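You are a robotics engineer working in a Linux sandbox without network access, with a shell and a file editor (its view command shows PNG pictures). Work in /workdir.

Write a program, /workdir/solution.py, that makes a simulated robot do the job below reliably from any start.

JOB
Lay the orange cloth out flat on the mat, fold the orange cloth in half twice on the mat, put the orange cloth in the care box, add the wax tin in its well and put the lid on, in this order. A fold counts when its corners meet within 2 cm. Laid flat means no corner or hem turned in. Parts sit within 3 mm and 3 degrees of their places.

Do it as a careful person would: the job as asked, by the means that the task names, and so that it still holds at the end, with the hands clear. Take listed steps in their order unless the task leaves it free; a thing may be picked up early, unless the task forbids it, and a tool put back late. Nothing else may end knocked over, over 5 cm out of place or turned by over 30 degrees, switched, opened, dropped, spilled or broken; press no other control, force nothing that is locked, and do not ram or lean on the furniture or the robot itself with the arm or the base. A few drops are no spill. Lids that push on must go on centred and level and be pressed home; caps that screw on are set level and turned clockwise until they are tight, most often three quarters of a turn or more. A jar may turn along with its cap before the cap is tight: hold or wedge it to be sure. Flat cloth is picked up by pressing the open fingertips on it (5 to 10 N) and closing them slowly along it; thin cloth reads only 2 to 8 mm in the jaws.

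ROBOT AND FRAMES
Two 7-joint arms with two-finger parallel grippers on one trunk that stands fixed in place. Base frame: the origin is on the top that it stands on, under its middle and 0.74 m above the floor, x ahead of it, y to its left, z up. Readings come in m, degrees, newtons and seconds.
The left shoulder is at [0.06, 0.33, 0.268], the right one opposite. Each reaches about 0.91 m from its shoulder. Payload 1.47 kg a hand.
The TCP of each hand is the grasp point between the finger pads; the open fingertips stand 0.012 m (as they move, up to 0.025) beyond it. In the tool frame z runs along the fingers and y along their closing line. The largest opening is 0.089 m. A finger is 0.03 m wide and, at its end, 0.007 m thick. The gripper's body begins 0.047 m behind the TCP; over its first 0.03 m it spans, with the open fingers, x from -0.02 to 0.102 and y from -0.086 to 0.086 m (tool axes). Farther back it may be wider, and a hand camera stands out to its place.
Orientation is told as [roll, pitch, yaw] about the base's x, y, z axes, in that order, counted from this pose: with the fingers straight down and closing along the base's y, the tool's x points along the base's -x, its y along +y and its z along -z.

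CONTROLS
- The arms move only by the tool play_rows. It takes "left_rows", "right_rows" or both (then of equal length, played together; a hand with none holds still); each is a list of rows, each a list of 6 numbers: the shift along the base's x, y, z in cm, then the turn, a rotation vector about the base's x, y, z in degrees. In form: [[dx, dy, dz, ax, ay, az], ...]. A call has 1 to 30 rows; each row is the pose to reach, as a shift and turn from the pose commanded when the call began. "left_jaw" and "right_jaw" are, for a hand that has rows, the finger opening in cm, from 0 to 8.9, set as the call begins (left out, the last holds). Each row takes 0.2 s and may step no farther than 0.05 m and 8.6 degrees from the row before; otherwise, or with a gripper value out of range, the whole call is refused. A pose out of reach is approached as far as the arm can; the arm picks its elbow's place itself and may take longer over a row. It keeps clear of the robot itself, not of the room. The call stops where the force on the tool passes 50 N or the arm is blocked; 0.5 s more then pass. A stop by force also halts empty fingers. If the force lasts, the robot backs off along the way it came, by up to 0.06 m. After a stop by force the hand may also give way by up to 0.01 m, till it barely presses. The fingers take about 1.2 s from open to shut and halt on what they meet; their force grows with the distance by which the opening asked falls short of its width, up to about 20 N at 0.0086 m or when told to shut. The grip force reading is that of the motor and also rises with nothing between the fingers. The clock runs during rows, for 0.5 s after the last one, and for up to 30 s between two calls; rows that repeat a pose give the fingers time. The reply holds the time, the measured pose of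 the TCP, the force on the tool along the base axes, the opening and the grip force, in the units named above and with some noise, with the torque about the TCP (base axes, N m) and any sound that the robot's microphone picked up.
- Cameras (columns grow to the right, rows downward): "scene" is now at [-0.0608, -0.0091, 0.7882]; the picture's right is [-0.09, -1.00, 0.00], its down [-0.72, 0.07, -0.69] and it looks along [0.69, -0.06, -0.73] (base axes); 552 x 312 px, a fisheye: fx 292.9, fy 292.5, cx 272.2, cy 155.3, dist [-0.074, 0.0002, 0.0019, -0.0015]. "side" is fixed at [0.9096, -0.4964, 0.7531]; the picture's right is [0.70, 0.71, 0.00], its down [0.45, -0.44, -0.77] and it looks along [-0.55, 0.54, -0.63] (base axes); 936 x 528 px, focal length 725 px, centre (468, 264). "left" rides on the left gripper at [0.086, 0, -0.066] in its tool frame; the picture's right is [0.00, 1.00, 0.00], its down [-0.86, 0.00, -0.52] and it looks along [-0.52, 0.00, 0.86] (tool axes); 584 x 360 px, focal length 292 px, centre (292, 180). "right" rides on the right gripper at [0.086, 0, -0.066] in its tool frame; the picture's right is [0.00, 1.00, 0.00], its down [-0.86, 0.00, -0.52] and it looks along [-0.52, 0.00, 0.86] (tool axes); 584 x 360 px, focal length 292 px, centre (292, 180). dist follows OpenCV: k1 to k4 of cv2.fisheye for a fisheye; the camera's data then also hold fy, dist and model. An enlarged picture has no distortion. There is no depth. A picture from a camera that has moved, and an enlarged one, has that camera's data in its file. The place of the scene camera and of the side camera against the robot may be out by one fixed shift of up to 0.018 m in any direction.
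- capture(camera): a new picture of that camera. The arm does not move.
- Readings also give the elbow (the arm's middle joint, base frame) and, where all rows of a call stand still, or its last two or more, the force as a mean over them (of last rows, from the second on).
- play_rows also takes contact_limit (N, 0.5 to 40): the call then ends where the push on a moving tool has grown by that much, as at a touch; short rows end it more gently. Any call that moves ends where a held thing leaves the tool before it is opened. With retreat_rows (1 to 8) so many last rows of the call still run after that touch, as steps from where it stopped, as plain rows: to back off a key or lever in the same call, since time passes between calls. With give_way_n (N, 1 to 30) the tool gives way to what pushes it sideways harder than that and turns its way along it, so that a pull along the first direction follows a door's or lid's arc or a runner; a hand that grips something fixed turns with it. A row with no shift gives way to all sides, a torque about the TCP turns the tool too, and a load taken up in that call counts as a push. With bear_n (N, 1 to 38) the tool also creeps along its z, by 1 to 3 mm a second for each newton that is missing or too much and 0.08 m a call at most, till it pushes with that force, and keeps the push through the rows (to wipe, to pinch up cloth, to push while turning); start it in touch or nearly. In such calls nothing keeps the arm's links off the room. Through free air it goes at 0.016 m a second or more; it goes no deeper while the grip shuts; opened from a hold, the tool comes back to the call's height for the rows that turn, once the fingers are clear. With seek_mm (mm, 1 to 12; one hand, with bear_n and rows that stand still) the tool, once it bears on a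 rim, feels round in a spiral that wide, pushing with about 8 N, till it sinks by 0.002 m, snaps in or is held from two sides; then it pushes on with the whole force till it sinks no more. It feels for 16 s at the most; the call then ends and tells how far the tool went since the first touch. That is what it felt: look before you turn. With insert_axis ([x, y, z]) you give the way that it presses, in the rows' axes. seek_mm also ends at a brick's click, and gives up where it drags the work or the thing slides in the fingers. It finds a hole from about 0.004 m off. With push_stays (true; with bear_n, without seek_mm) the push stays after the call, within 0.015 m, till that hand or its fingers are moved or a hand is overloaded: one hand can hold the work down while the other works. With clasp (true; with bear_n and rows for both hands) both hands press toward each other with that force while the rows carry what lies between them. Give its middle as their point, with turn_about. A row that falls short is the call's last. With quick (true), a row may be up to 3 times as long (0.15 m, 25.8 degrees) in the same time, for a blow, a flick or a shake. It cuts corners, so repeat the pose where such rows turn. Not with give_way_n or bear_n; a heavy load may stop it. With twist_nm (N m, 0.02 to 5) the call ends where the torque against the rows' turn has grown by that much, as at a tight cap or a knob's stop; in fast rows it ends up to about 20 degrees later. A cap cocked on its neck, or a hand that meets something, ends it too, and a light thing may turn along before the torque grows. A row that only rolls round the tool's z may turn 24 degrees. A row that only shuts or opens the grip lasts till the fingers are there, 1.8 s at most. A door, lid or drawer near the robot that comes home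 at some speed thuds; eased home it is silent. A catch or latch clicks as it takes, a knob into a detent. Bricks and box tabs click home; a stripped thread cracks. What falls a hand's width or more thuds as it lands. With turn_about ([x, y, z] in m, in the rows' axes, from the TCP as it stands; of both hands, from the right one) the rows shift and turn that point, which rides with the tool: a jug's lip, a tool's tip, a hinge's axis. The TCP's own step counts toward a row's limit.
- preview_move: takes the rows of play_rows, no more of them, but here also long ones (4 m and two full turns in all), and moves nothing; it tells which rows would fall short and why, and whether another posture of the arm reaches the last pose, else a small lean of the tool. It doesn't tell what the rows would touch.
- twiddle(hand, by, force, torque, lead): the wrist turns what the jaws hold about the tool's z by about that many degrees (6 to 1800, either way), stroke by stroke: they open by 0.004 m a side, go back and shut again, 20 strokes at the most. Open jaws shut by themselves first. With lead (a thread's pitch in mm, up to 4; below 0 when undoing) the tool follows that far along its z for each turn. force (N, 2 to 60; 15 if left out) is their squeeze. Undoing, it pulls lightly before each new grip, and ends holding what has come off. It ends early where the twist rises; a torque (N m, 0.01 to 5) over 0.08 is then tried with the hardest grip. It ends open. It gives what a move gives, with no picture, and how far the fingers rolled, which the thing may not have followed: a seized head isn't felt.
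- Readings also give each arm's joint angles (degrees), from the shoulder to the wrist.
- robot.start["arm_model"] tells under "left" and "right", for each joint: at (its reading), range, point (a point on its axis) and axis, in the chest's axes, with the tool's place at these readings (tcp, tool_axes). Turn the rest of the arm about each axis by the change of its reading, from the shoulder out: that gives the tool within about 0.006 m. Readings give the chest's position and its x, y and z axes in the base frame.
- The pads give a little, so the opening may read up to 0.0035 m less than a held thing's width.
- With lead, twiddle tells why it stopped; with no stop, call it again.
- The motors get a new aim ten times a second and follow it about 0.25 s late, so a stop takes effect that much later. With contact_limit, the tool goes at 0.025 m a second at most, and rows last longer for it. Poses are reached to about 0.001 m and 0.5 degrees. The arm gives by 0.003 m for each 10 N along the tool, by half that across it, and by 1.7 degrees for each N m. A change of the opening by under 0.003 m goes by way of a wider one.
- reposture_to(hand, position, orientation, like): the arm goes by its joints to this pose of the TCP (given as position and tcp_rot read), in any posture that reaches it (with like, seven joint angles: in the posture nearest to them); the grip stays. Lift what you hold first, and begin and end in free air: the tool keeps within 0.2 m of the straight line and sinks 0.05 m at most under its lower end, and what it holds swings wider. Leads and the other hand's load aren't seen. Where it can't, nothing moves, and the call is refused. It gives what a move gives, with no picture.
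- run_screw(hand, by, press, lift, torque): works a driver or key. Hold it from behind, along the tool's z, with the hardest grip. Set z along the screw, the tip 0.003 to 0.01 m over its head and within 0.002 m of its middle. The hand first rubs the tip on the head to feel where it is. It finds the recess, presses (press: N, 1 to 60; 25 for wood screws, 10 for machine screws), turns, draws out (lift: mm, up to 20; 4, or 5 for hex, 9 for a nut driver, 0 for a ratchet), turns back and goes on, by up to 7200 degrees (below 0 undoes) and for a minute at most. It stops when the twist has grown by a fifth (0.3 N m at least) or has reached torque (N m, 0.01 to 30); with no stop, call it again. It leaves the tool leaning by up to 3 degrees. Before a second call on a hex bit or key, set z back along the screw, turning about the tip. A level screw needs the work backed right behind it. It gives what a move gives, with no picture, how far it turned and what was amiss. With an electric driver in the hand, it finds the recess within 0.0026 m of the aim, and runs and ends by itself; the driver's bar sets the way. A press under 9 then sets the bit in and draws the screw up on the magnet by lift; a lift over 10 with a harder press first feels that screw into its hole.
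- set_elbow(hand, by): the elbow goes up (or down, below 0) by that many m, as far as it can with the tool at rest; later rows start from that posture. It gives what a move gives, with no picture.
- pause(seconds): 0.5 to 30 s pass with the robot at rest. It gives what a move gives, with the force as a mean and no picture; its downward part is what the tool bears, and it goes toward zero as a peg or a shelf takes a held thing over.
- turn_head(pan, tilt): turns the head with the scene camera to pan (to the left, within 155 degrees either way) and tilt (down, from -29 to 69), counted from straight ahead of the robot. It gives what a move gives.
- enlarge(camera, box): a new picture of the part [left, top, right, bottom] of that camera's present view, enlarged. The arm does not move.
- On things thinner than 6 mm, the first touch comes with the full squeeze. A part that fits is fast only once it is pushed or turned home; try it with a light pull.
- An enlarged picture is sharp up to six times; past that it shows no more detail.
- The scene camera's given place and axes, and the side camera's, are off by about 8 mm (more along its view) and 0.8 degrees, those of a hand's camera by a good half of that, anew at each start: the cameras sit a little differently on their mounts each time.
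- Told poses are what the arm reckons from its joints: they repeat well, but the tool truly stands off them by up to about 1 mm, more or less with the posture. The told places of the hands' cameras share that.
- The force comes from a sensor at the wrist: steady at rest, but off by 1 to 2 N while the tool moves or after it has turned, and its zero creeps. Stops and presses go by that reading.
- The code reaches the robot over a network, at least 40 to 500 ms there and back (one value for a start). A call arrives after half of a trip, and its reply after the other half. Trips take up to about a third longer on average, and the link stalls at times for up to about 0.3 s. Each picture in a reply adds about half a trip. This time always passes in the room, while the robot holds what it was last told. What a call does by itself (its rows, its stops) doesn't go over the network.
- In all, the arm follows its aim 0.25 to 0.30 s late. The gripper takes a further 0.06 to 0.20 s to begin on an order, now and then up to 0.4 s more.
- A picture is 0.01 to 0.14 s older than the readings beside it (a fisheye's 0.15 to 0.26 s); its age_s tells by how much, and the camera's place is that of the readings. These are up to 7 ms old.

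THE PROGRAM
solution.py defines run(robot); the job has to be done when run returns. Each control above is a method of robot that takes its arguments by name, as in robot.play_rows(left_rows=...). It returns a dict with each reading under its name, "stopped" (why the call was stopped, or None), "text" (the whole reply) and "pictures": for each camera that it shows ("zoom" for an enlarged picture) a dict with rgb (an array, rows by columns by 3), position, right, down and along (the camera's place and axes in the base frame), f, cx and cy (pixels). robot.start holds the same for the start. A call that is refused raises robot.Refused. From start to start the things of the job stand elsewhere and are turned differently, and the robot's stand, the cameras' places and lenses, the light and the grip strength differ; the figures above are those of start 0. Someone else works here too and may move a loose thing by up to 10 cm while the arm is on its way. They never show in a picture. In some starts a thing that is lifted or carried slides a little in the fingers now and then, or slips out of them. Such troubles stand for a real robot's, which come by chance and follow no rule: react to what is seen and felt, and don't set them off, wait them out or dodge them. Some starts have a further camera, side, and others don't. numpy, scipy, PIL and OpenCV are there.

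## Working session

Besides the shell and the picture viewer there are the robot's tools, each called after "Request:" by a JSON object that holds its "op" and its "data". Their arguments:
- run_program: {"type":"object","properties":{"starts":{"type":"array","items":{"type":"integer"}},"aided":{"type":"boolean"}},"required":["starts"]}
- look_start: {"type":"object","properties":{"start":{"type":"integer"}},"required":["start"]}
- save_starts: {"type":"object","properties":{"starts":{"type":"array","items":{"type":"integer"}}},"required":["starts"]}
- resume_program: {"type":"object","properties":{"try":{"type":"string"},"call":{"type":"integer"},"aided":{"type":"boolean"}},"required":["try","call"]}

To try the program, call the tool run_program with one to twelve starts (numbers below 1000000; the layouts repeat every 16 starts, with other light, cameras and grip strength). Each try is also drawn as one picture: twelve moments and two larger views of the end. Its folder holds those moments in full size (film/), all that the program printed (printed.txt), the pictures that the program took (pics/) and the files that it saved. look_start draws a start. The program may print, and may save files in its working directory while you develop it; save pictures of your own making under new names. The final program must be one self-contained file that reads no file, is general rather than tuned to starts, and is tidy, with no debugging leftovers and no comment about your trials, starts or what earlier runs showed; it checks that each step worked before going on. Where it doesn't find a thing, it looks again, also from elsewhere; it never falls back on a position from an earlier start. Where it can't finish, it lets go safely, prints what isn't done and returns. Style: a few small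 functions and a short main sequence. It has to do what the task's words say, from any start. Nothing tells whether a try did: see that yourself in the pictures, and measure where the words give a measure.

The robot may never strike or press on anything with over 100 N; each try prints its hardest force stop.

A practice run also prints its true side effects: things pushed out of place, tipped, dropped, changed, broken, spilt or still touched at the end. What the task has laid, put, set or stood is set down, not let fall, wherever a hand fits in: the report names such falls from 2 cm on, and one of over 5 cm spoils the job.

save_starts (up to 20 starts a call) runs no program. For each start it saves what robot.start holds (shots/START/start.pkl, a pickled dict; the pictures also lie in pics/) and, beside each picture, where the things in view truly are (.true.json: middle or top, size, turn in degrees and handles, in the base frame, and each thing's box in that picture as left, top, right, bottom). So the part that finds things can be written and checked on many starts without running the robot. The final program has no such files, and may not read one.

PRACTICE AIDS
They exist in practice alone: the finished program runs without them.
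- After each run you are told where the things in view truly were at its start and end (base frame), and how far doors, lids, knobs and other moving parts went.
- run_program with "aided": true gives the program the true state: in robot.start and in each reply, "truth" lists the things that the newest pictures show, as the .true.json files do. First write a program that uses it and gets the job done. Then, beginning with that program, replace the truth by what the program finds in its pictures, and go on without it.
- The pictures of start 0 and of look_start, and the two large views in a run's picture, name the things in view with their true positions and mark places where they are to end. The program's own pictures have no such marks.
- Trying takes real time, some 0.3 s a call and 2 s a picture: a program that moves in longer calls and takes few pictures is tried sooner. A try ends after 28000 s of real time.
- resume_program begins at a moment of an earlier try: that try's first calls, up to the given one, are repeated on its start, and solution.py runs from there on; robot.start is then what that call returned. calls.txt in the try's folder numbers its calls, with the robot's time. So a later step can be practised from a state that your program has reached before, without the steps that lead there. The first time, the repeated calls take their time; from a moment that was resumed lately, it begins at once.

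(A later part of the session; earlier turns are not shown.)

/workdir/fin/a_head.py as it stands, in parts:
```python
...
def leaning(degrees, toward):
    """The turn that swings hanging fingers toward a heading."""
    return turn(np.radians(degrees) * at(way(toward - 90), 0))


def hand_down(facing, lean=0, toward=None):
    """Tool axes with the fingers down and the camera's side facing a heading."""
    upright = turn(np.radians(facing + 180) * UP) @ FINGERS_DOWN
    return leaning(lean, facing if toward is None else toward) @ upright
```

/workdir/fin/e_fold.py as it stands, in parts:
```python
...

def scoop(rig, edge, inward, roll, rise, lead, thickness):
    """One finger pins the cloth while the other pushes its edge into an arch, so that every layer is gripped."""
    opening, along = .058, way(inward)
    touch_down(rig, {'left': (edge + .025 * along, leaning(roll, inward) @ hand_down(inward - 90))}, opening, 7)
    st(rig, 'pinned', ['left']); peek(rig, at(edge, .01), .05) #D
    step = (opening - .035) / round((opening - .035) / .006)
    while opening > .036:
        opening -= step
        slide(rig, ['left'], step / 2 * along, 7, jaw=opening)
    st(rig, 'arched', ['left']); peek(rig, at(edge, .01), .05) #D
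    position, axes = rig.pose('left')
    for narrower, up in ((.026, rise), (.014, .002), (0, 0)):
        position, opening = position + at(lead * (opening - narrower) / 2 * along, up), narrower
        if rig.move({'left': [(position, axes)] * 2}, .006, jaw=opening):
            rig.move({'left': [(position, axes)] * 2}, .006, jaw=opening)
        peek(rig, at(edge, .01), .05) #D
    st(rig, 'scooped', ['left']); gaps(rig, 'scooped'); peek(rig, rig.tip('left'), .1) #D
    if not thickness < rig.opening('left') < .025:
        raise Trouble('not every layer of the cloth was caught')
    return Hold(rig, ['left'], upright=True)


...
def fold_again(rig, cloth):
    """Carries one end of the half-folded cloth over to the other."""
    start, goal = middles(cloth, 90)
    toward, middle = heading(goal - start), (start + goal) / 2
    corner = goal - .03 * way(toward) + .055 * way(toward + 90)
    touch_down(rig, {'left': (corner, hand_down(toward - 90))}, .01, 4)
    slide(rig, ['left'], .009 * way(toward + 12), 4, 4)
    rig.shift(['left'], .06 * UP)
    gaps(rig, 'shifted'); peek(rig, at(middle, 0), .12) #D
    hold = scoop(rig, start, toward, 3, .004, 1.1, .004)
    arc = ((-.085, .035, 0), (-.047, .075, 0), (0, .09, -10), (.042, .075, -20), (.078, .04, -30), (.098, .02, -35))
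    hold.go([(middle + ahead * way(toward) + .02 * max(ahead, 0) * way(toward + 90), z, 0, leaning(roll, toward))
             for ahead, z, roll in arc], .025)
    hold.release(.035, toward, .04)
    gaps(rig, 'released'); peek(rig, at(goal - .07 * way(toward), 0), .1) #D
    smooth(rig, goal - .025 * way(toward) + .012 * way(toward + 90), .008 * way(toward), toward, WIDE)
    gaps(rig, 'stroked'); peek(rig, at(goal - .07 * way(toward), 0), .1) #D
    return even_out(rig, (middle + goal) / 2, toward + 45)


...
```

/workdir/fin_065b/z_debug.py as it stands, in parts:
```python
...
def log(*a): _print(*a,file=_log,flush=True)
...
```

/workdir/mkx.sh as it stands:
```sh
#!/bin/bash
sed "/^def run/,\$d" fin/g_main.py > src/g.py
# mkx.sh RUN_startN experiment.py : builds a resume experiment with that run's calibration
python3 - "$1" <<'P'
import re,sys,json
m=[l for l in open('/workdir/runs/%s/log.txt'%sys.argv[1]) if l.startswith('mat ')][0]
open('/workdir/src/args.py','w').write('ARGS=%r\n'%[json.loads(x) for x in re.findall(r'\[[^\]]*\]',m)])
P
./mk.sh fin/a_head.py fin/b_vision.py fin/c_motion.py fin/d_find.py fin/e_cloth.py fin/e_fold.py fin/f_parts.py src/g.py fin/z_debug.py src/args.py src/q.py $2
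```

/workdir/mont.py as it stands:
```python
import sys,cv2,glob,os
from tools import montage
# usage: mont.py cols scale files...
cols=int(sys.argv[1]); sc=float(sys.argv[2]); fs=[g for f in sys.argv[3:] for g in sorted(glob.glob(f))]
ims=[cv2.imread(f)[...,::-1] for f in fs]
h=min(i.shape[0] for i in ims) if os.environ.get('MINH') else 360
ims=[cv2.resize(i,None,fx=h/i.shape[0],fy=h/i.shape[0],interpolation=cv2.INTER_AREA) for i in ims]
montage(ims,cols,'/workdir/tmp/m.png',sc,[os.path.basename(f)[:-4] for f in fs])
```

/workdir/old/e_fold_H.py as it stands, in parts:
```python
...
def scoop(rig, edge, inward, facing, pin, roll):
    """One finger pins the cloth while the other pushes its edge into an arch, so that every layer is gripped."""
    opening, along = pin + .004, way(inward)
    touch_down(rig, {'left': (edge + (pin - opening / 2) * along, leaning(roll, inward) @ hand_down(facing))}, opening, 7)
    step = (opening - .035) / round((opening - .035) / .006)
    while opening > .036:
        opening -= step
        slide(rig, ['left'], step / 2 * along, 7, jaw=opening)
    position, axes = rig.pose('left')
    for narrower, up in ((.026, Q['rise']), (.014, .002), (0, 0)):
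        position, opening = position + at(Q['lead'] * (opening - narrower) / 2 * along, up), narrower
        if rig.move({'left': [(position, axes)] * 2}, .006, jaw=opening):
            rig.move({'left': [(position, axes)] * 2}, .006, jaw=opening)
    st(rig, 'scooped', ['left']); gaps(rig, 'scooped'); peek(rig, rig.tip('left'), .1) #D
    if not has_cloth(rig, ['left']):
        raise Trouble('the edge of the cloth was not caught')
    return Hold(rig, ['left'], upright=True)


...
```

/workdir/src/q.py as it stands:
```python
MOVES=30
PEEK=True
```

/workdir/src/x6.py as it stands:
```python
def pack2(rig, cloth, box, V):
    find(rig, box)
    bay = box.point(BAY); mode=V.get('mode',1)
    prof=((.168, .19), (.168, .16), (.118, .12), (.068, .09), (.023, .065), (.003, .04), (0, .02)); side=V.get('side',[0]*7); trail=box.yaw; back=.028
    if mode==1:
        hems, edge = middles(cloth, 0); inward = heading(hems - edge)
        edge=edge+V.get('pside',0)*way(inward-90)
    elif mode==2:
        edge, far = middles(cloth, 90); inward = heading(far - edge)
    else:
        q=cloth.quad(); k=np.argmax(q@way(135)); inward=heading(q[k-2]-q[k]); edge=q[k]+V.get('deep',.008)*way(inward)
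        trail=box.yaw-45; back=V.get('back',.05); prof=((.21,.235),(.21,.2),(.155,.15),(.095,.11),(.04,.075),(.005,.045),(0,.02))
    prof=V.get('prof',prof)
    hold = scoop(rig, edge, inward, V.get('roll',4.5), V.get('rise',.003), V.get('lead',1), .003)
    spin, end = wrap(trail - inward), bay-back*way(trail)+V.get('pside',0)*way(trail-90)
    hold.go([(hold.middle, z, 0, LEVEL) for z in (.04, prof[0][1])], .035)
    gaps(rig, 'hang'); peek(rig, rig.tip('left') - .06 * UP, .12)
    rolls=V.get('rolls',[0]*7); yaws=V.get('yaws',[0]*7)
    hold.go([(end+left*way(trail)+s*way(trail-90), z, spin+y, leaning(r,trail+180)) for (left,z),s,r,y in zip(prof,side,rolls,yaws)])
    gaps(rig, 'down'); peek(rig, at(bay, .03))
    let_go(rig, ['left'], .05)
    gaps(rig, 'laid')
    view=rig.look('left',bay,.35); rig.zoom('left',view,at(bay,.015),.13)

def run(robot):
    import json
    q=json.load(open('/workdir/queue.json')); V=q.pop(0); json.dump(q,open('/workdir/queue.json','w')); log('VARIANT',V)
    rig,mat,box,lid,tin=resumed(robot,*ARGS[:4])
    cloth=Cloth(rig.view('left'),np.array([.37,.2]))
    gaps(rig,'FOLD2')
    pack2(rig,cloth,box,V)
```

Request:
{"op": "resume_program", "data": {"try": "067_start42", "call": 153, "aided": true}}

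```text
start 42: the program ran to its end; ended at 343 s after 37 calls; force stops 2, the hardest at 50 N; side effects: none; picture: runs/068_start42/film.png
truly, at the start (base frame, m): orange cloth middle [0.314, -0.096, 0.02], its own corners [[0.33, -0.219, 0.001], [0.349, -0.124, 0.001], [0.231, -0.045, 0.001], [0.348, -0.014, 0.004]], 23% lying open; mat top [0.29, 0.18, 0.003], turned 90.0 degrees; care box top [0.359, 0.505, 0.005], turned 90.0 degrees; wax tin middle [0.139, -0.157, 0.016], turned -67.0 degrees; box lid middle [0.009, 0.579, 0.02], turned -139.0 degrees; care box middle [0.329, 0.505, 0.028], turned 90.0 degrees; oil flask middle [0.233, 0.474, 0.018], turned 90.0 degrees
truly, at the end (base frame, m): orange cloth middle [0.359, 0.509, 0.009], its own corners [[0.435, 0.576, 0.011], [0.427, 0.582, 0.01], [0.415, 0.577, 0.017], [0.42, 0.579, 0.018]], 27% lying open; mat top [0.29, 0.18, 0.003], turned 90.0 degrees; care box top [0.359, 0.505, 0.005], turned 90.0 degrees; wax tin middle [0.139, -0.157, 0.016], turned -67.0 degrees; box lid middle [0.009, 0.579, 0.02], turned -139.0 degrees; care box middle [0.329, 0.505, 0.028], turned 90.0 degrees; oil flask middle [0.233, 0.474, 0.018], turned 90.0 degrees
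```

```bash
cd /workdir; cat queue.json; d=$(ls -d runs/068*); cat $d/log.txt | cut -c1-200; cat $d/printed.txt | tail
```

```text
[{"mode": 3}, {"mode": 2}, {"side": [0.012, 0.012, 0.012, 0.012, 0.004, -0.006, -0.01]}]VARIANT {}
   gaps FOLD2 [[307, 305, 9], [302, 301, 8], [301, 291, 16], [297, 292, 15]] [6, 17, 17, 13, 12, 4] 0.28 0.019
   sight care box [('1.00', array([ 0.3288,  0.5038, 90.0678,  0.    ,  0.    ,  0.    ]))]
   found care box [-0.0002 -0.0012  0.0678  0.      0.      0.    ]
   pinned [0.4251 0.2281 0.0045] F[0.8, -0.3, 6.9] o=0.0584 t 317.4 # 10
   arched [0.4139 0.2282 0.0046] F[0.4, -0.3, 6.6] o=0.0340 t 324.9 # 16
   scooped [0.3966 0.2283 0.0091] F[1.6, 0.8, 1.8] o=0.0084 t 329.4 # 23
   gaps scooped [[304, 303, 10], [302, 301, 8], [299, 284, 18], [292, 286, 17]] [3, 21, 22, 20, 20, 7] 0.21 0.042
   gaps hang [[396, 296, 75], [400, 288, 66], [359, 266, 91], [380, 277, 74]] [13, 50, 25, 53, 24, 29] 0.08 0.219
   gaps down [[434, 574, 11], [426, 580, 10], [414, 575, 16], [420, 578, 18]] [10, 21, 16, 14, 10, 7] 0.21 0.052
   gaps laid [[435, 576, 11], [427, 582, 10], [415, 577, 17], [420, 579, 18]] [10, 21, 17, 15, 11, 5] 0.27 0.026
```

Request:
{"op": "resume_program", "data": {"try": "067_start42", "call": 153, "aided": true}}

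```text
start 42: the program ran to its end; ended at 345 s after 38 calls; force stops 0; side effects: none; picture: runs/069_start42/film.png
truly, at the start (base frame, m): orange cloth middle [0.314, -0.096, 0.02], its own corners [[0.33, -0.219, 0.001], [0.349, -0.124, 0.001], [0.231, -0.045, 0.001], [0.348, -0.014, 0.004]], 23% lying open; mat top [0.29, 0.18, 0.003], turned 90.0 degrees; care box top [0.359, 0.505, 0.005], turned 90.0 degrees; wax tin middle [0.139, -0.157, 0.016], turned -67.0 degrees; box lid middle [0.009, 0.579, 0.02], turned -139.0 degrees; care box middle [0.329, 0.505, 0.028], turned 90.0 degrees; oil flask middle [0.233, 0.474, 0.018], turned 90.0 degrees
truly, at the end (base frame, m): orange cloth middle [0.351, 0.501, 0.01], its own corners [[0.288, 0.439, 0.02], [0.292, 0.436, 0.016], [0.298, 0.426, 0.027], [0.299, 0.427, 0.024]], 27% lying open; mat top [0.29, 0.18, 0.003], turned 90.0 degrees; care box top [0.359, 0.505, 0.005], turned 90.0 degrees; wax tin middle [0.139, -0.157, 0.016], turned -67.0 degrees; box lid middle [0.009, 0.579, 0.02], turned -139.0 degrees; care box middle [0.329, 0.505, 0.028], turned 90.0 degrees; oil flask middle [0.233, 0.474, 0.018], turned 90.0 degrees
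```

Request:
{"op": "resume_program", "data": {"try": "067_start42", "call": 153, "aided": true}}

```text
start 42: the program ran to its end; ended at 340 s after 37 calls; force stops 0; side effects: none; picture: runs/070_start42/film.png
truly, at the start (base frame, m): orange cloth middle [0.314, -0.096, 0.02], its own corners [[0.33, -0.219, 0.001], [0.349, -0.124, 0.001], [0.231, -0.045, 0.001], [0.348, -0.014, 0.004]], 23% lying open; mat top [0.29, 0.18, 0.003], turned 90.0 degrees; care box top [0.359, 0.505, 0.005], turned 90.0 degrees; wax tin middle [0.139, -0.157, 0.016], turned -67.0 degrees; box lid middle [0.009, 0.579, 0.02], turned -139.0 degrees; care box middle [0.329, 0.505, 0.028], turned 90.0 degrees; oil flask middle [0.233, 0.474, 0.018], turned 90.0 degrees
truly, at the end (base frame, m): orange cloth middle [0.374, 0.538, 0.028], its own corners [[0.424, 0.506, 0.006], [0.324, 0.556, 0.007], [0.271, 0.557, 0.007], [0.385, 0.582, 0.006]], 21% lying open; mat top [0.29, 0.18, 0.003], turned 90.0 degrees; care box top [0.359, 0.505, 0.005], turned 90.0 degrees; wax tin middle [0.139, -0.157, 0.016], turned -67.0 degrees; box lid middle [0.009, 0.579, 0.02], turned -139.0 degrees; care box middle [0.329, 0.505, 0.028], turned 90.0 degrees; oil flask middle [0.233, 0.474, 0.018], turned 90.0 degrees
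```

Request:
{"op": "resume_program", "data": {"try": "067_start42", "call": 153, "aided": true}}

```text
start 42: the program ran to its end; ended at 340 s after 37 calls; force stops 0; side effects: none; picture: runs/071_start42/film.png
truly, at the start (base frame, m): orange cloth middle [0.314, -0.096, 0.02], its own corners [[0.33, -0.219, 0.001], [0.349, -0.124, 0.001], [0.231, -0.045, 0.001], [0.348, -0.014, 0.004]], 23% lying open; mat top [0.29, 0.18, 0.003], turned 90.0 degrees; care box top [0.359, 0.505, 0.005], turned 90.0 degrees; wax tin middle [0.139, -0.157, 0.016], turned -67.0 degrees; box lid middle [0.009, 0.579, 0.02], turned -139.0 degrees; care box middle [0.329, 0.505, 0.028], turned 90.0 degrees; oil flask middle [0.233, 0.474, 0.018], turned 90.0 degrees
truly, at the end (base frame, m): orange cloth middle [0.356, 0.503, 0.01], its own corners [[0.439, 0.564, 0.011], [0.422, 0.577, 0.01], [0.427, 0.554, 0.016], [0.428, 0.565, 0.02]], 27% lying open; mat top [0.29, 0.18, 0.003], turned 90.0 degrees; care box top [0.359, 0.505, 0.005], turned 90.0 degrees; wax tin middle [0.139, -0.157, 0.016], turned -67.0 degrees; box lid middle [0.009, 0.579, 0.02], turned -139.0 degrees; care box middle [0.329, 0.505, 0.028], turned 90.0 degrees; oil flask middle [0.233, 0.474, 0.018], turned 90.0 degrees
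```

```bash
cd /workdir; cat queue.json; for d in $(ls -d runs/* | tail -3); do echo == $d; grep -v -E "sight|found" $d/log.txt | cut -c1-200; tail -3 $d/printed.txt; done
```

```text
[]== runs/069_start42
VARIANT {'mode': 3}
   gaps FOLD2 [[307, 305, 9], [302, 301, 8], [301, 291, 16], [297, 292, 15]] [6, 17, 17, 13, 12, 4] 0.28 0.019
   pinned [0.3175 0.2824 0.0053] F[-3.8, -0.1, 10.3] o=0.0588 t 318.9 # 11
   arched [0.3265 0.275  0.0051] F[-2.1, 2.8, 8.0] o=0.0344 t 325.2 # 17
   scooped [0.3397 0.2631 0.0101] F[-1.2, 0.3, 2.6] o=0.0044 t 330.4 # 24
   gaps scooped [[340, 268, 37], [339, 265, 20], [334, 260, 50], [326, 252, 36]] [17, 16, 21, 31, 24, 18] 0.24 0.05
   gaps hang [[341, 266, 261], [339, 264, 244], [336, 257, 274], [326, 250, 260]] [17, 17, 22, 31, 25, 19] 0.09 0.274
   gaps down [[321, 470, 48], [323, 468, 30], [327, 467, 60], [335, 458, 47]] [18, 14, 18, 30, 23, 18] 0.24 0.06
   gaps laid [[288, 439, 20], [292, 436, 16], [298, 426, 27], [299, 427, 24]] [6, 18, 17, 16, 14, 3] 0.27 0.027
== runs/070_start42
VARIANT {'mode': 2}
   gaps FOLD2 [[307, 305, 9], [302, 301, 8], [301, 291, 16], [297, 292, 15]] [6, 17, 17, 13, 12, 4] 0.28 0.019
   pinned [0.3718 0.1757 0.0046] F[-2.2, -0.7, 7.4] o=0.0584 t 316.9 # 10
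   arched [0.3724 0.1862 0.0044] F[-0.9, -3.9, 6.7] o=0.0348 t 323.4 # 16
   scooped [0.3726 0.2042 0.0083] F[0.8, -0.8, 0.8] o=0.0112 t 327.2 # 23
   gaps scooped [[306, 310, 9], [301, 301, 7], [297, 291, 13], [296, 298, 15]] [10, 21, 17, 12, 10, 7] 0.23 0.037
   gaps hang [[351, 224, 4], [333, 199, 29], [324, 240, 104], [353, 247, 21]] [40, 105, 29, 86, 53, 88] 0.12 0.213
   gaps down [[424, 506, 6], [324, 556, 8], [281, 562, 19], [385, 582, 6]] [112, 154, 85, 45, 66, 107] 0.19 0.08
   gaps laid [[424, 506, 6], [324, 556, 7], [271, 557, 7], [385, 582, 6]] [112, 161, 85, 53, 66, 117] 0.21 0.079
== runs/071_start42
VARIANT {'side': [0.012, 0.012, 0.012, 0.012, 0.004, -0.006, -0.01]}
   gaps FOLD2 [[307, 305, 9], [302, 301, 8], [301, 291, 16], [297, 292, 15]] [6, 17, 17, 13, 12, 4] 0.28 0.019
   pinned [0.4245 0.2279 0.0044] F[-0.3, 0.4, 7.3] o=0.0588 t 316.3 # 10
   arched [0.4151 0.2277 0.0049] F[3.4, 1.0, 5.8] o=0.0340 t 323.3 # 16
   scooped [0.3982 0.2283 0.0089] F[0.1, -0.2, 0.5] o=0.0100 t 328.0 # 23
   gaps scooped [[301, 305, 10], [301, 301, 7], [302, 291, 14], [290, 290, 17]] [5, 15, 20, 12, 18, 12] 0.23 0.045
   gaps hang [[408, 298, 82], [408, 285, 68], [373, 291, 101], [381, 289, 81]] [19, 40, 28, 48, 30, 22] 0.08 0.225
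   gaps down [[439, 564, 11], [422, 577, 10], [427, 553, 16], [428, 565, 20]] [21, 17, 14, 25, 17, 13] 0.22 0.06
   gaps laid [[439, 564, 11], [422, 577, 10], [427, 554, 16], [428, 565, 20]] [21, 16, 14, 24, 17, 12] 0.27 0.029
```

```bash
cd /workdir; cat show.sh; ls runs/069_start42/pics; python3 - <<'E'
import cv2,glob,numpy as np
ims=[]
for r in ('068','069'):
    f=sorted(glob.glob('runs/%s_start42/pics/*zoom*.png'%r))
    ims+= [cv2.resize(cv2.imread(p),(480,280)) for p in f[-8:]]
while len(ims)%4: ims.append(ims[0]*0)
cv2.imwrite('tmp/m.png',np.vstack([np.hstack(ims[i:i+4]) for i in range(0,len(ims),4)]))
E
```

```text
#!/bin/bash
cd /workdir/runs/$(ls /workdir/runs | tail -1); date +%T; grep -v elbow log.txt; python3 ../../mont.py ${1:-3} ${2:-0.75} pics/*zoom.png dbg_*.png
189_zoom.json
189_zoom.png
191_left.json
191_left.png
192_left.json
192_left.png
195_left.json
195_left.png
201_side.json
201_side.png
202_zoom.json
202_zoom.png
208_zoom.json
208_zoom.png
210_zoom.json
210_zoom.png
212_zoom.json
212_zoom.png
214_zoom.json
214_zoom.png
215_left.json
215_left.png
216_zoom.json
216_zoom.png
218_left.json
218_left.png
219_zoom.json
219_zoom.png
222_left.json
222_left.png
223_zoom.json
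223_zoom.png
226_left.json
226_left.png
228_left.json
228_left.png
229_zoom.json
229_zoom.png
```

View /workdir/tmp/m.png

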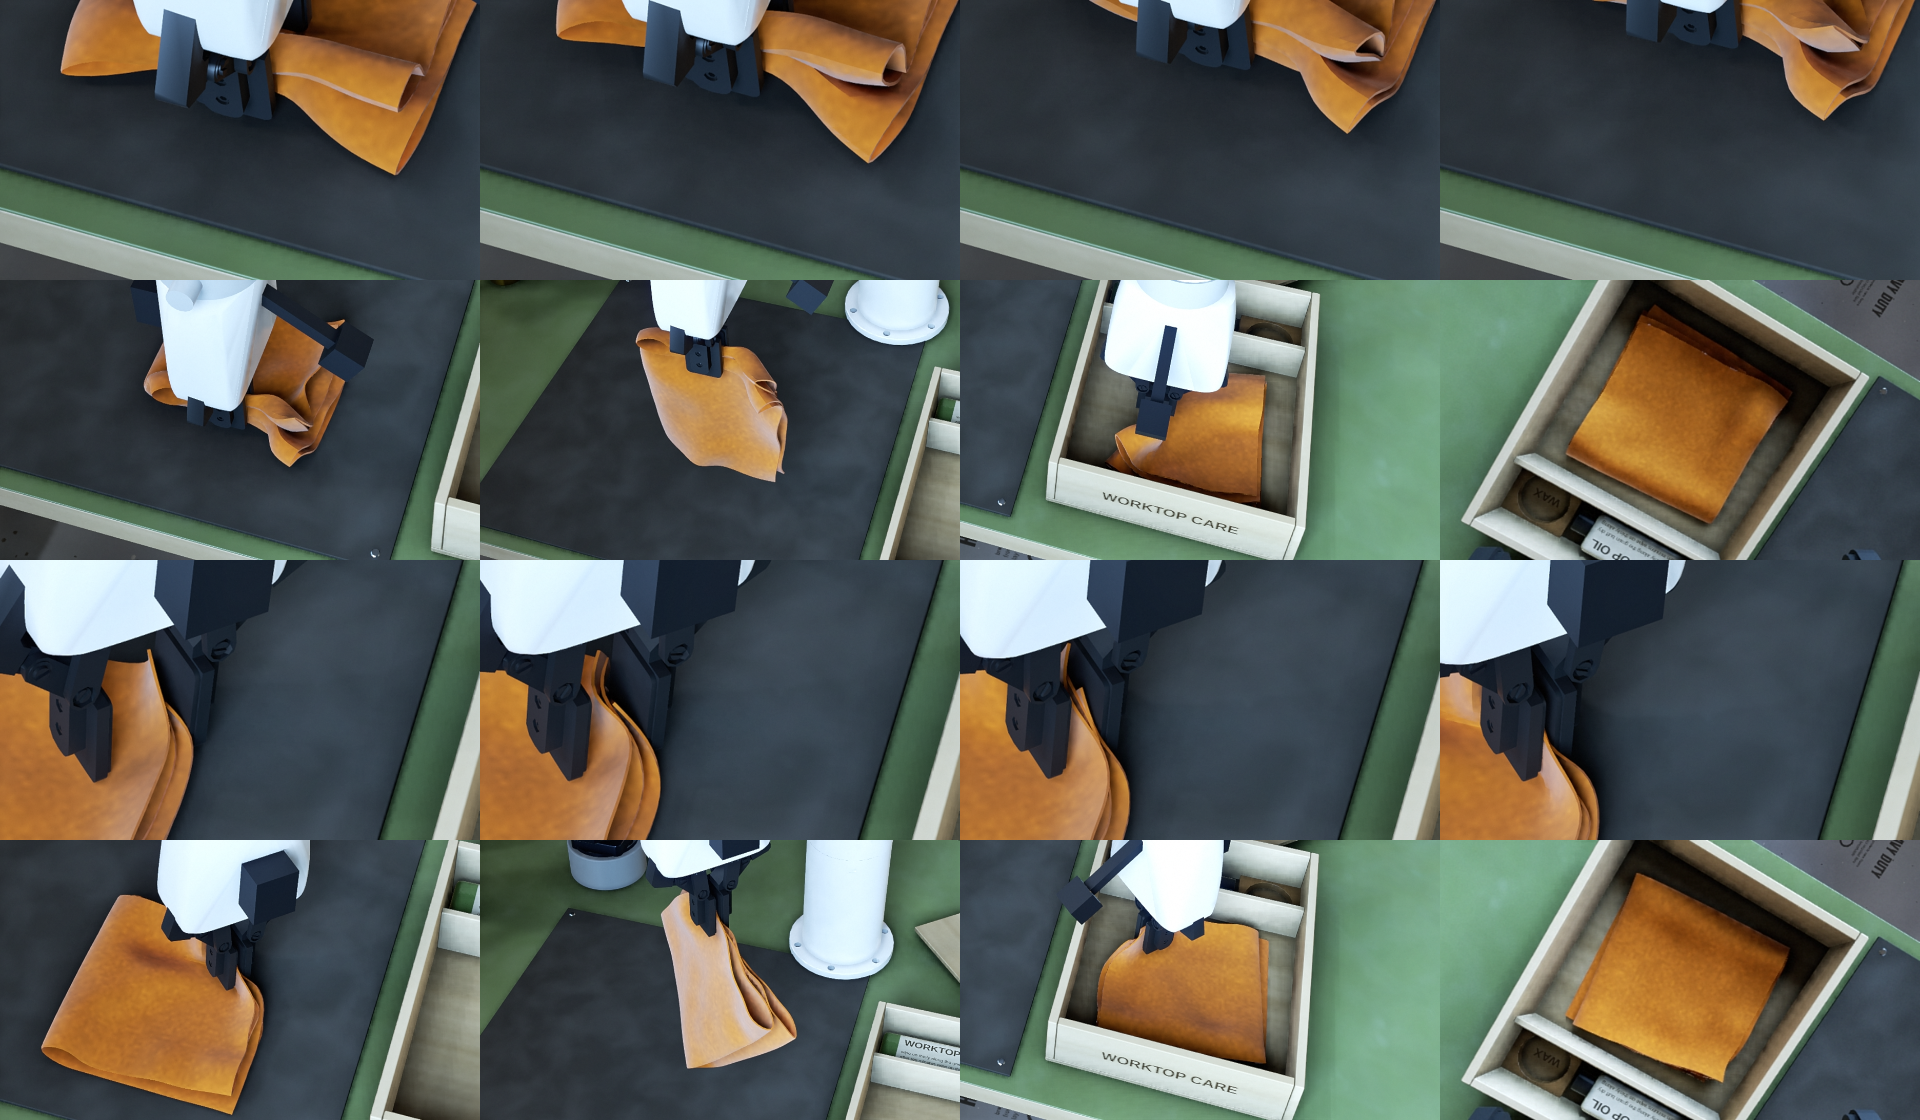

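```bash
cd /workdir; python3 - <<'E'
p='fin/e_fold.py'; s=open(p).read()
s=s.replace("def scoop(rig, edge, inward, roll, rise, lead, thickness):","def scoop(rig, edge, inward, facing, roll, rise, lead, thickness):")
s=s.replace("leaning(roll, inward) @ hand_down(inward - 90))}, opening, 7)","leaning(roll, inward) @ hand_down(facing))}, opening, 7)")
s=s.replace("scoop(rig, start, toward, 3,","scoop(rig, start, toward, toward - 90, 3,")
open(p,'w').write(s)
p='src/x6.py'; s=open(p).read()
s=s.replace("trail=box.yaw-45;","trail=box.yaw-135;").replace("scoop(rig, edge, inward, V.get('roll',4.5)","scoop(rig, edge, inward, inward+90, V.get('roll',4.5)").replace("V.get('mode',1)","V.get('mode',3)").replace("V.get('lead',1), .003)","V.get('lead',1), .001)")
open(p,'w').write(s)
E
./mkx.sh 067_start42 src/x6.py
echo '[{},{"deep":0},{"deep":0.016},{"deep":0.004,"roll":3,"rise":0.002}]' > queue.json
```

```text
00:11:40
```

Request:
{"op": "resume_program", "data": {"try": "067_start42", "call": 153, "aided": true}}

```text
start 42: the program ran to its end; ended at 338 s after 38 calls; force stops 0; side effects: none; picture: runs/072_start42/film.png
truly, at the start (base frame, m): orange cloth middle [0.314, -0.096, 0.02], its own corners [[0.33, -0.219, 0.001], [0.349, -0.124, 0.001], [0.231, -0.045, 0.001], [0.348, -0.014, 0.004]], 23% lying open; mat top [0.29, 0.18, 0.003], turned 90.0 degrees; care box top [0.359, 0.505, 0.005], turned 90.0 degrees; wax tin middle [0.139, -0.157, 0.016], turned -67.0 degrees; box lid middle [0.009, 0.579, 0.02], turned -139.0 degrees; care box middle [0.329, 0.505, 0.028], turned 90.0 degrees; oil flask middle [0.233, 0.474, 0.018], turned 90.0 degrees
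truly, at the end (base frame, m): orange cloth middle [0.359, 0.508, 0.01], its own corners [[0.293, 0.576, 0.012], [0.297, 0.564, 0.006], [0.279, 0.562, 0.02], [0.28, 0.561, 0.018]], 28% lying open; mat top [0.29, 0.18, 0.003], turned 90.0 degrees; care box top [0.359, 0.505, 0.005], turned 90.0 degrees; wax tin middle [0.139, -0.157, 0.016], turned -67.0 degrees; box lid middle [0.009, 0.579, 0.02], turned -139.0 degrees; care box middle [0.329, 0.505, 0.028], turned 90.0 degrees; oil flask middle [0.233, 0.474, 0.018], turned 90.0 degrees
```

Request:
{"op": "resume_program", "data": {"try": "067_start42", "call": 153, "aided": true}}

```text
start 42: the program ran to its end; ended at 338 s after 38 calls; force stops 0; side effects: none; picture: runs/073_start42/film.png
truly, at the start (base frame, m): orange cloth middle [0.314, -0.096, 0.02], its own corners [[0.33, -0.219, 0.001], [0.349, -0.124, 0.001], [0.231, -0.045, 0.001], [0.348, -0.014, 0.004]], 23% lying open; mat top [0.29, 0.18, 0.003], turned 90.0 degrees; care box top [0.359, 0.505, 0.005], turned 90.0 degrees; wax tin middle [0.139, -0.157, 0.016], turned -67.0 degrees; box lid middle [0.009, 0.579, 0.02], turned -139.0 degrees; care box middle [0.329, 0.505, 0.028], turned 90.0 degrees; oil flask middle [0.233, 0.474, 0.018], turned 90.0 degrees
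truly, at the end (base frame, m): orange cloth middle [0.358, 0.507, 0.01], its own corners [[0.294, 0.574, 0.011], [0.3, 0.562, 0.007], [0.277, 0.564, 0.015], [0.279, 0.567, 0.015]], 28% lying open; mat top [0.29, 0.18, 0.003], turned 90.0 degrees; care box top [0.359, 0.505, 0.005], turned 90.0 degrees; wax tin middle [0.139, -0.157, 0.016], turned -67.0 degrees; box lid middle [0.009, 0.579, 0.02], turned -139.0 degrees; care box middle [0.329, 0.505, 0.028], turned 90.0 degrees; oil flask middle [0.233, 0.474, 0.018], turned 90.0 degrees
```

Request:
{"op": "resume_program", "data": {"try": "067_start42", "call": 153, "aided": true}}

```text
start 42: the program ran to its end; ended at 338 s after 38 calls; force stops 0; side effects: none; picture: runs/074_start42/film.png
truly, at the start (base frame, m): orange cloth middle [0.314, -0.096, 0.02], its own corners [[0.33, -0.219, 0.001], [0.349, -0.124, 0.001], [0.231, -0.045, 0.001], [0.348, -0.014, 0.004]], 23% lying open; mat top [0.29, 0.18, 0.003], turned 90.0 degrees; care box top [0.359, 0.505, 0.005], turned 90.0 degrees; wax tin middle [0.139, -0.157, 0.016], turned -67.0 degrees; box lid middle [0.009, 0.579, 0.02], turned -139.0 degrees; care box middle [0.329, 0.505, 0.028], turned 90.0 degrees; oil flask middle [0.233, 0.474, 0.018], turned 90.0 degrees
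truly, at the end (base frame, m): orange cloth middle [0.372, 0.451, 0.026], its own corners [[0.42, 0.398, 0.001], [0.345, 0.359, 0.004], [0.278, 0.562, 0.008], [0.277, 0.55, 0.006]], 39% lying open; mat top [0.29, 0.18, 0.003], turned 90.0 degrees; care box top [0.359, 0.505, 0.005], turned 90.0 degrees; wax tin middle [0.139, -0.157, 0.016], turned -67.0 degrees; box lid middle [0.009, 0.579, 0.02], turned -139.0 degrees; care box middle [0.329, 0.505, 0.028], turned 90.0 degrees; oil flask middle [0.233, 0.474, 0.018], turned 90.0 degrees
```

Request:
{"op": "resume_program", "data": {"try": "067_start42", "call": 153, "aided": true}}

```text
start 42: the program ran to its end; ended at 338 s after 38 calls; force stops 0; side effects: none; picture: runs/075_start42/film.png
truly, at the start (base frame, m): orange cloth middle [0.314, -0.096, 0.02], its own corners [[0.33, -0.219, 0.001], [0.349, -0.124, 0.001], [0.231, -0.045, 0.001], [0.348, -0.014, 0.004]], 23% lying open; mat top [0.29, 0.18, 0.003], turned 90.0 degrees; care box top [0.359, 0.505, 0.005], turned 90.0 degrees; wax tin middle [0.139, -0.157, 0.016], turned -67.0 degrees; box lid middle [0.009, 0.579, 0.02], turned -139.0 degrees; care box middle [0.329, 0.505, 0.028], turned 90.0 degrees; oil flask middle [0.233, 0.474, 0.018], turned 90.0 degrees
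truly, at the end (base frame, m): orange cloth middle [0.364, 0.507, 0.01], its own corners [[0.297, 0.57, 0.012], [0.298, 0.562, 0.006], [0.284, 0.559, 0.019], [0.288, 0.561, 0.019]], 27% lying open; mat top [0.29, 0.18, 0.003], turned 90.0 degrees; care box top [0.359, 0.505, 0.005], turned 90.0 degrees; wax tin middle [0.139, -0.157, 0.016], turned -67.0 degrees; box lid middle [0.009, 0.579, 0.02], turned -139.0 degrees; care box middle [0.329, 0.505, 0.028], turned 90.0 degrees; oil flask middle [0.233, 0.474, 0.018], turned 90.0 degrees
```

```bash
cd /workdir; cat queue.json; for d in $(ls -d runs/* | tail -4); do echo == $d; grep -v -E "sight|found" $d/log.txt | cut -c1-200; tail -3 $d/printed.txt; done; grep -n "capture\|enlarge" runs/067_start48/calls.txt | sed -n '/^1[3-7][0-9]:/p' | tr '\n' ' '; grep -n -E "scooped|hang" runs/067_start48/log.txt | cut -c1-100
```

```text
[]== runs/072_start42
VARIANT {}
   gaps FOLD2 [[307, 305, 9], [302, 301, 8], [301, 291, 16], [297, 292, 15]] [6, 17, 17, 13, 12, 4] 0.28 0.019
   pinned [0.3167 0.2825 0.005 ] F[-3.8, -0.4, 10.4] o=0.0584 t 315.9 # 11
   arched [0.3256 0.2745 0.0048] F[-1.7, 0.4, 6.0] o=0.0340 t 322.0 # 17
   scooped [0.3387 0.262  0.0096] F[0.3, 0.5, 1.0] o=0.0044 t 325.7 # 24
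   gaps scooped [[340, 266, 35], [339, 265, 20], [330, 255, 46], [325, 251, 33]] [15, 18, 21, 29, 24, 14] 0.25 0.046
   gaps hang [[340, 265, 261], [339, 264, 246], [331, 253, 272], [325, 250, 259]] [15, 19, 21, 29, 24, 15] 0.12 0.272
   gaps down [[325, 543, 46], [323, 543, 31], [315, 531, 57], [310, 528, 44]] [15, 19, 21, 30, 24, 14] 0.25 0.057
   gaps laid [[293, 576, 12], [297, 564, 6], [279, 562, 20], [280, 561, 18]] [14, 21, 21, 23, 21, 2] 0.28 0.027
== runs/073_start42
VARIANT {'deep': 0}
   gaps FOLD2 [[307, 305, 9], [302, 301, 8], [301, 291, 16], [297, 292, 15]] [6, 17, 17, 13, 12, 4] 0.28 0.019
   pinned [0.3122 0.2879 0.0054] F[-2.6, -0.1, 8.8] o=0.0584 t 315.9 # 11
   arched [0.3213 0.2801 0.0051] F[-2.1, 1.7, 9.1] o=0.0348 t 322.8 # 17
   scooped [0.3336 0.2679 0.0095] F[0.2, 0.2, 1.3] o=0.0052 t 326.4 # 24
   gaps scooped [[335, 272, 32], [333, 270, 18], [323, 262, 44], [322, 261, 39]] [14, 20, 18, 29, 25, 5] 0.24 0.044
   gaps hang [[336, 271, 257], [333, 270, 243], [326, 259, 269], [325, 261, 267]] [14, 20, 18, 29, 27, 3] 0.12 0.269
   gaps down [[325, 543, 43], [322, 542, 29], [315, 531, 55], [314, 533, 53]] [14, 20, 18, 29, 27, 3] 0.25 0.055
   gaps laid [[294, 574, 11], [300, 562, 7], [277, 564, 15], [279, 567, 15]] [14, 20, 17, 24, 23, 4] 0.28 0.027
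== runs/074_start42
VARIANT {'deep': 0.016}
   gaps FOLD2 [[307, 305, 9], [302, 301, 8], [301, 291, 16], [297, 292, 15]] [6, 17, 17, 13, 12, 4] 0.28 0.019
   pinned [0.3227 0.2768 0.0066] F[-1.8, 0.1, 5.6] o=0.0584 t 315.9 # 11
   STOP #14 317.9 stopped in row 3 (left hand): the held thing left the tool; the commanded pose is now the measured one
   arched [0.3302 0.2701 0.0064] F[-2.6, 4.8, 8.7] o=0.0348 t 322.5 # 17
   scooped [0.3425 0.2575 0.0103] F[0.4, 0.1, 1.3] o=0.0040 t 326.4 # 24
   gaps scooped [[319, 292, 14], [311, 290, 7], [338, 256, 28], [330, 262, 7]] [11, 43, 33, 48, 34, 23] 0.26 0.04
   gaps hang [[259, 240, 17], [258, 236, 17], [339, 255, 253], [333, 259, 225]] [4, 250, 222, 250, 222, 29] 0.12 0.265
   gaps down [[420, 398, 1], [346, 359, 4], [318, 537, 37], [312, 541, 10]] [84, 176, 179, 183, 185, 28] 0.35 0.067
   gaps laid [[420, 398, 1], [345, 359, 4], [278, 562, 8], [277, 550, 6]] [85, 217, 209, 214, 203, 12] 0.39 0.067
== runs/075_start42
VARIANT {'deep': 0.004, 'roll': 3, 'rise': 0.002}
   gaps FOLD2 [[307, 305, 9], [302, 301, 8], [301, 291, 16], [297, 292, 15]] [6, 17, 17, 13, 12, 4] 0.28 0.019
   pinned [0.3147 0.2843 0.0049] F[-2.0, -1.7, 8.2] o=0.0584 t 316.1 # 11
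   arched [0.323  0.2766 0.0056] F[-0.4, -0.1, 7.0] o=0.0340 t 322.2 # 17
   scooped [0.3352 0.264  0.0088] F[-0.2, 0.1, 0.7] o=0.0056 t 326.4 # 24
   gaps scooped [[336, 267, 28], [335, 267, 17], [326, 254, 38], [326, 256, 34]] [11, 19, 16, 26, 22, 4] 0.26 0.038
   gaps hang [[337, 266, 255], [335, 266, 243], [327, 254, 267], [327, 256, 263]] [12, 20, 16, 28, 24, 4] 0.11 0.267
   gaps down [[324, 543, 41], [323, 542, 29], [315, 530, 51], [315, 532, 48]] [12, 19, 16, 26, 23, 4] 0.25 0.051
   gaps laid [[297, 570, 12], [298, 562, 6], [284, 559, 19], [288, 561, 19]] [10, 18, 15, 19, 16, 4] 0.27 0.03
134:134 317.6 s capture 138:138 326.3 s capture 146:146 339.5 s capture 148:148 344.1 s capture 149:149 344.4 s enlarge 150:150 344.8 s capture 151:151 345.2 s enlarge 161:161 363.2 s capture 162:162 363.6 s enlarge 163:163 364.0 s capture 164:164 364.4 s enlarge 166:166 367.8 s capture 178:178 387.5 s capture 13:   STOP #52 133.5 stopped in row 6 (left hand): the force on the tool changed by as much as was a
21:   STOP #66 168.7 stopped in row 4 (left hand): the force on the tool changed by as much as was a
28:   STOP #77 192.6 stopped in row 4 (right hand): the force on the tool changed by as much as was 
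30:   STOP #82 206.2 stopped in row 2 (left hand): the force on the tool changed by as much as was a
44:   STOP #107 269.6 stopped in row 3 (right hand): the force on the tool changed by as much as was
45:   hang [0.2255 0.1984 0.166 ] F[-0.1, -0.3, -0.2] o=0.0025 [ 0.2256 -0.0714  0.1679] F[-0.2, 0.7
54:   scooped [ 0.3725 -0.0354  0.0093] F[-0.2, -0.7, 2.2] o=0.0048 t 317.3 # 133
55:   gaps scooped [[302, 213, 4], [325, -71, 22], [321, -66, 43], [299, 212, 5]] [285, 282, 3, 22, 
68:   scooped [0.3946 0.136  0.0112] F[-3.7, -1.6, 8.5] o=0.0084 t 387.3 # 177
69:   gaps scooped [[302, 213, 4], [301, 204, 22], [296, 209, 10], [299, 212, 6]] [20, 9, 4, 14, 18,
70:   hang [0.395  0.1388 0.1869] F[-0.5, -0.1, -0.1] o=0.0084 t 389.6 # 179
71:   gaps hang [[403, 196, 68], [354, 191, 95], [383, 212, 86], [399, 205, 80]] [56, 31, 16, 37, 49
93:   STOP #211 437.2 stopped in row 5 (right hand): the force on the tool changed by as much as was
```

```bash
cd /workdir; cp fin/e_fold.py tmp/e_fold_keep.py; python3 - <<'E'
p='fin/e_fold.py'; s=open(p).read()
s=s.replace("((.026, rise), (.014, .002), (0, 0))","((.026, rise), (.014, R2[0]), (0, 0))")
open(p,'w').write(s)
p='src/x6.py'; s=open(p).read()
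s=s.replace("log('VARIANT',V)","log('VARIANT',V); R2[0]=V.get('r2',.002)").replace("def pack2","R2=[.002]\ndef pack2")
open(p,'w').write(s)
E
sed -i 's/PEEK=True/PEEK=False/' src/q.py; ./mkx.sh 067_start42 src/x6.py; cp tmp/e_fold_keep.py fin/e_fold.py
echo '[{"deep":0.004,"roll":3,"rise":0,"r2":0},{"deep":0.004,"roll":3,"rise":0.001,"r2":0.001,"lead":1.4},{"deep":0.004,"roll":1.5,"rise":0.001,"r2":0.001,"lead":1.0}]' > queue.json
```

```text
00:34:26
```

Request:
{"op": "resume_program", "data": {"try": "067_start42", "call": 153, "aided": true}}

```text
start 42: the program ran to its end; ended at 340 s after 30 calls; force stops 1, the hardest at 50 N; side effects: none; picture: runs/076_start42/film.png
truly, at the start (base frame, m): orange cloth middle [0.314, -0.096, 0.02], its own corners [[0.33, -0.219, 0.001], [0.349, -0.124, 0.001], [0.231, -0.045, 0.001], [0.348, -0.014, 0.004]], 23% lying open; mat top [0.29, 0.18, 0.003], turned 90.0 degrees; care box top [0.359, 0.505, 0.005], turned 90.0 degrees; wax tin middle [0.139, -0.157, 0.016], turned -67.0 degrees; box lid middle [0.009, 0.579, 0.02], turned -139.0 degrees; care box middle [0.329, 0.505, 0.028], turned 90.0 degrees; oil flask middle [0.233, 0.474, 0.018], turned 90.0 degrees
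truly, at the end (base frame, m): orange cloth middle [0.363, 0.508, 0.01], its own corners [[0.294, 0.574, 0.01], [0.296, 0.561, 0.006], [0.284, 0.561, 0.018], [0.284, 0.564, 0.018]], 27% lying open; mat top [0.29, 0.18, 0.003], turned 90.0 degrees; care box top [0.359, 0.505, 0.005], turned 90.0 degrees; wax tin middle [0.139, -0.157, 0.016], turned -67.0 degrees; box lid middle [0.009, 0.579, 0.02], turned -139.0 degrees; care box middle [0.329, 0.505, 0.028], turned 90.0 degrees; oil flask middle [0.233, 0.474, 0.018], turned 90.0 degrees
```

Request:
{"op": "resume_program", "data": {"try": "067_start42", "call": 153, "aided": true}}

```text
start 42: the program ran to its end; ended at 338 s after 29 calls; force stops 0; side effects: none; picture: runs/077_start42/film.png
truly, at the start (base frame, m): orange cloth middle [0.314, -0.096, 0.02], its own corners [[0.33, -0.219, 0.001], [0.349, -0.124, 0.001], [0.231, -0.045, 0.001], [0.348, -0.014, 0.004]], 23% lying open; mat top [0.29, 0.18, 0.003], turned 90.0 degrees; care box top [0.359, 0.505, 0.005], turned 90.0 degrees; wax tin middle [0.139, -0.157, 0.016], turned -67.0 degrees; box lid middle [0.009, 0.579, 0.02], turned -139.0 degrees; care box middle [0.329, 0.505, 0.028], turned 90.0 degrees; oil flask middle [0.233, 0.474, 0.018], turned 90.0 degrees
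truly, at the end (base frame, m): orange cloth middle [0.36, 0.508, 0.013], its own corners [[0.288, 0.577, 0.013], [0.296, 0.564, 0.006], [0.281, 0.559, 0.02], [0.282, 0.561, 0.02]], 26% lying open; mat top [0.29, 0.18, 0.003], turned 90.0 degrees; care box top [0.359, 0.505, 0.005], turned 90.0 degrees; wax tin middle [0.139, -0.157, 0.016], turned -67.0 degrees; box lid middle [0.009, 0.579, 0.02], turned -139.0 degrees; care box middle [0.329, 0.505, 0.028], turned 90.0 degrees; oil flask middle [0.233, 0.474, 0.018], turned 90.0 degrees
```

Request:
{"op": "resume_program", "data": {"try": "067_start42", "call": 153, "aided": true}}

```text
start 42: the program ran to its end; ended at 337 s after 29 calls; force stops 0; side effects: none; picture: runs/078_start42/film.png
truly, at the start (base frame, m): orange cloth middle [0.314, -0.096, 0.02], its own corners [[0.33, -0.219, 0.001], [0.349, -0.124, 0.001], [0.231, -0.045, 0.001], [0.348, -0.014, 0.004]], 23% lying open; mat top [0.29, 0.18, 0.003], turned 90.0 degrees; care box top [0.359, 0.505, 0.005], turned 90.0 degrees; wax tin middle [0.139, -0.157, 0.016], turned -67.0 degrees; box lid middle [0.009, 0.579, 0.02], turned -139.0 degrees; care box middle [0.329, 0.505, 0.028], turned 90.0 degrees; oil flask middle [0.233, 0.474, 0.018], turned 90.0 degrees
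truly, at the end (base frame, m): orange cloth middle [0.364, 0.509, 0.01], its own corners [[0.292, 0.572, 0.01], [0.297, 0.559, 0.006], [0.283, 0.559, 0.017], [0.285, 0.562, 0.018]], 27% lying open; mat top [0.29, 0.18, 0.003], turned 90.0 degrees; care box top [0.359, 0.505, 0.005], turned 90.0 degrees; wax tin middle [0.139, -0.157, 0.016], turned -67.0 degrees; box lid middle [0.009, 0.579, 0.02], turned -139.0 degrees; care box middle [0.329, 0.505, 0.028], turned 90.0 degrees; oil flask middle [0.233, 0.474, 0.018], turned 90.0 degrees
```

```bash
cd /workdir; cat queue.json; for d in $(ls -d runs/* | tail -3); do echo == $d; grep -v -E "sight|found|gaps (hang|down|FOLD2)" $d/log.txt | cut -c1-200; tail -3 $d/printed.txt; done
```

```text
[]== runs/076_start42
VARIANT {'deep': 0.004, 'roll': 3, 'rise': 0, 'r2': 0}
   pinned [0.3155 0.2848 0.0048] F[-0.5, 2.2, 7.0] o=0.0584 t 316.1 # 11
   arched [0.3247 0.2759 0.0053] F[-0.2, 0.6, 6.6] o=0.0332 t 322.2 # 15
   STOP #18 327.3 stopped in row 3 (left hand): the force on the tool passed its limit at 50 N (the readings are from after the stop); the commanded
   scooped [0.338  0.2632 0.0061] F[-3.0, -0.2, 9.0] o=0.0040 t 328.2 # 19
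   gaps scooped [[339, 266, 26], [338, 266, 16], [325, 252, 32], [327, 256, 33]] [10, 21, 17, 25, 23, 5] 0.26 0.033
   gaps laid [[294, 574, 10], [296, 561, 6], [284, 561, 18], [284, 564, 18]] [14, 18, 16, 17, 17, 3] 0.27 0.028
== runs/077_start42
VARIANT {'deep': 0.004, 'roll': 3, 'rise': 0.001, 'r2': 0.001, 'lead': 1.4}
   pinned [0.3159 0.2849 0.0047] F[-2.0, -1.9, 8.6] o=0.0584 t 316.1 # 11
   arched [0.3241 0.2773 0.005 ] F[0.9, 1.8, 4.7] o=0.0356 t 323.4 # 15
   scooped [0.3416 0.2592 0.0059] F[-1.9, -0.1, 5.9] o=0.0044 t 326.9 # 18
   gaps scooped [[342, 261, 29], [341, 261, 18], [331, 248, 36], [331, 250, 37]] [11, 18, 17, 24, 24, 2] 0.25 0.037
   gaps laid [[288, 577, 13], [296, 564, 6], [281, 559, 20], [282, 561, 20]] [17, 21, 18, 21, 20, 2] 0.26 0.036
== runs/078_start42
VARIANT {'deep': 0.004, 'roll': 1.5, 'rise': 0.001, 'r2': 0.001, 'lead': 1.0}
   pinned [0.3157 0.284  0.0052] F[-0.3, -1.5, 4.8] o=0.0584 t 316.2 # 11
   arched [0.324  0.276  0.0057] F[0.3, 0.0, 6.8] o=0.0335 t 321.9 # 15
   scooped [0.3363 0.2631 0.0062] F[-0.5, 1.6, 5.4] o=0.0044 t 325.6 # 18
   gaps scooped [[336, 264, 25], [336, 265, 12], [325, 252, 33], [328, 256, 34]] [13, 18, 14, 27, 25, 5] 0.26 0.034
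   gaps laid [[292, 572, 10], [297, 559, 6], [283, 559, 17], [285, 562, 18]] [14, 17, 15, 18, 17, 4] 0.27 0.025
```

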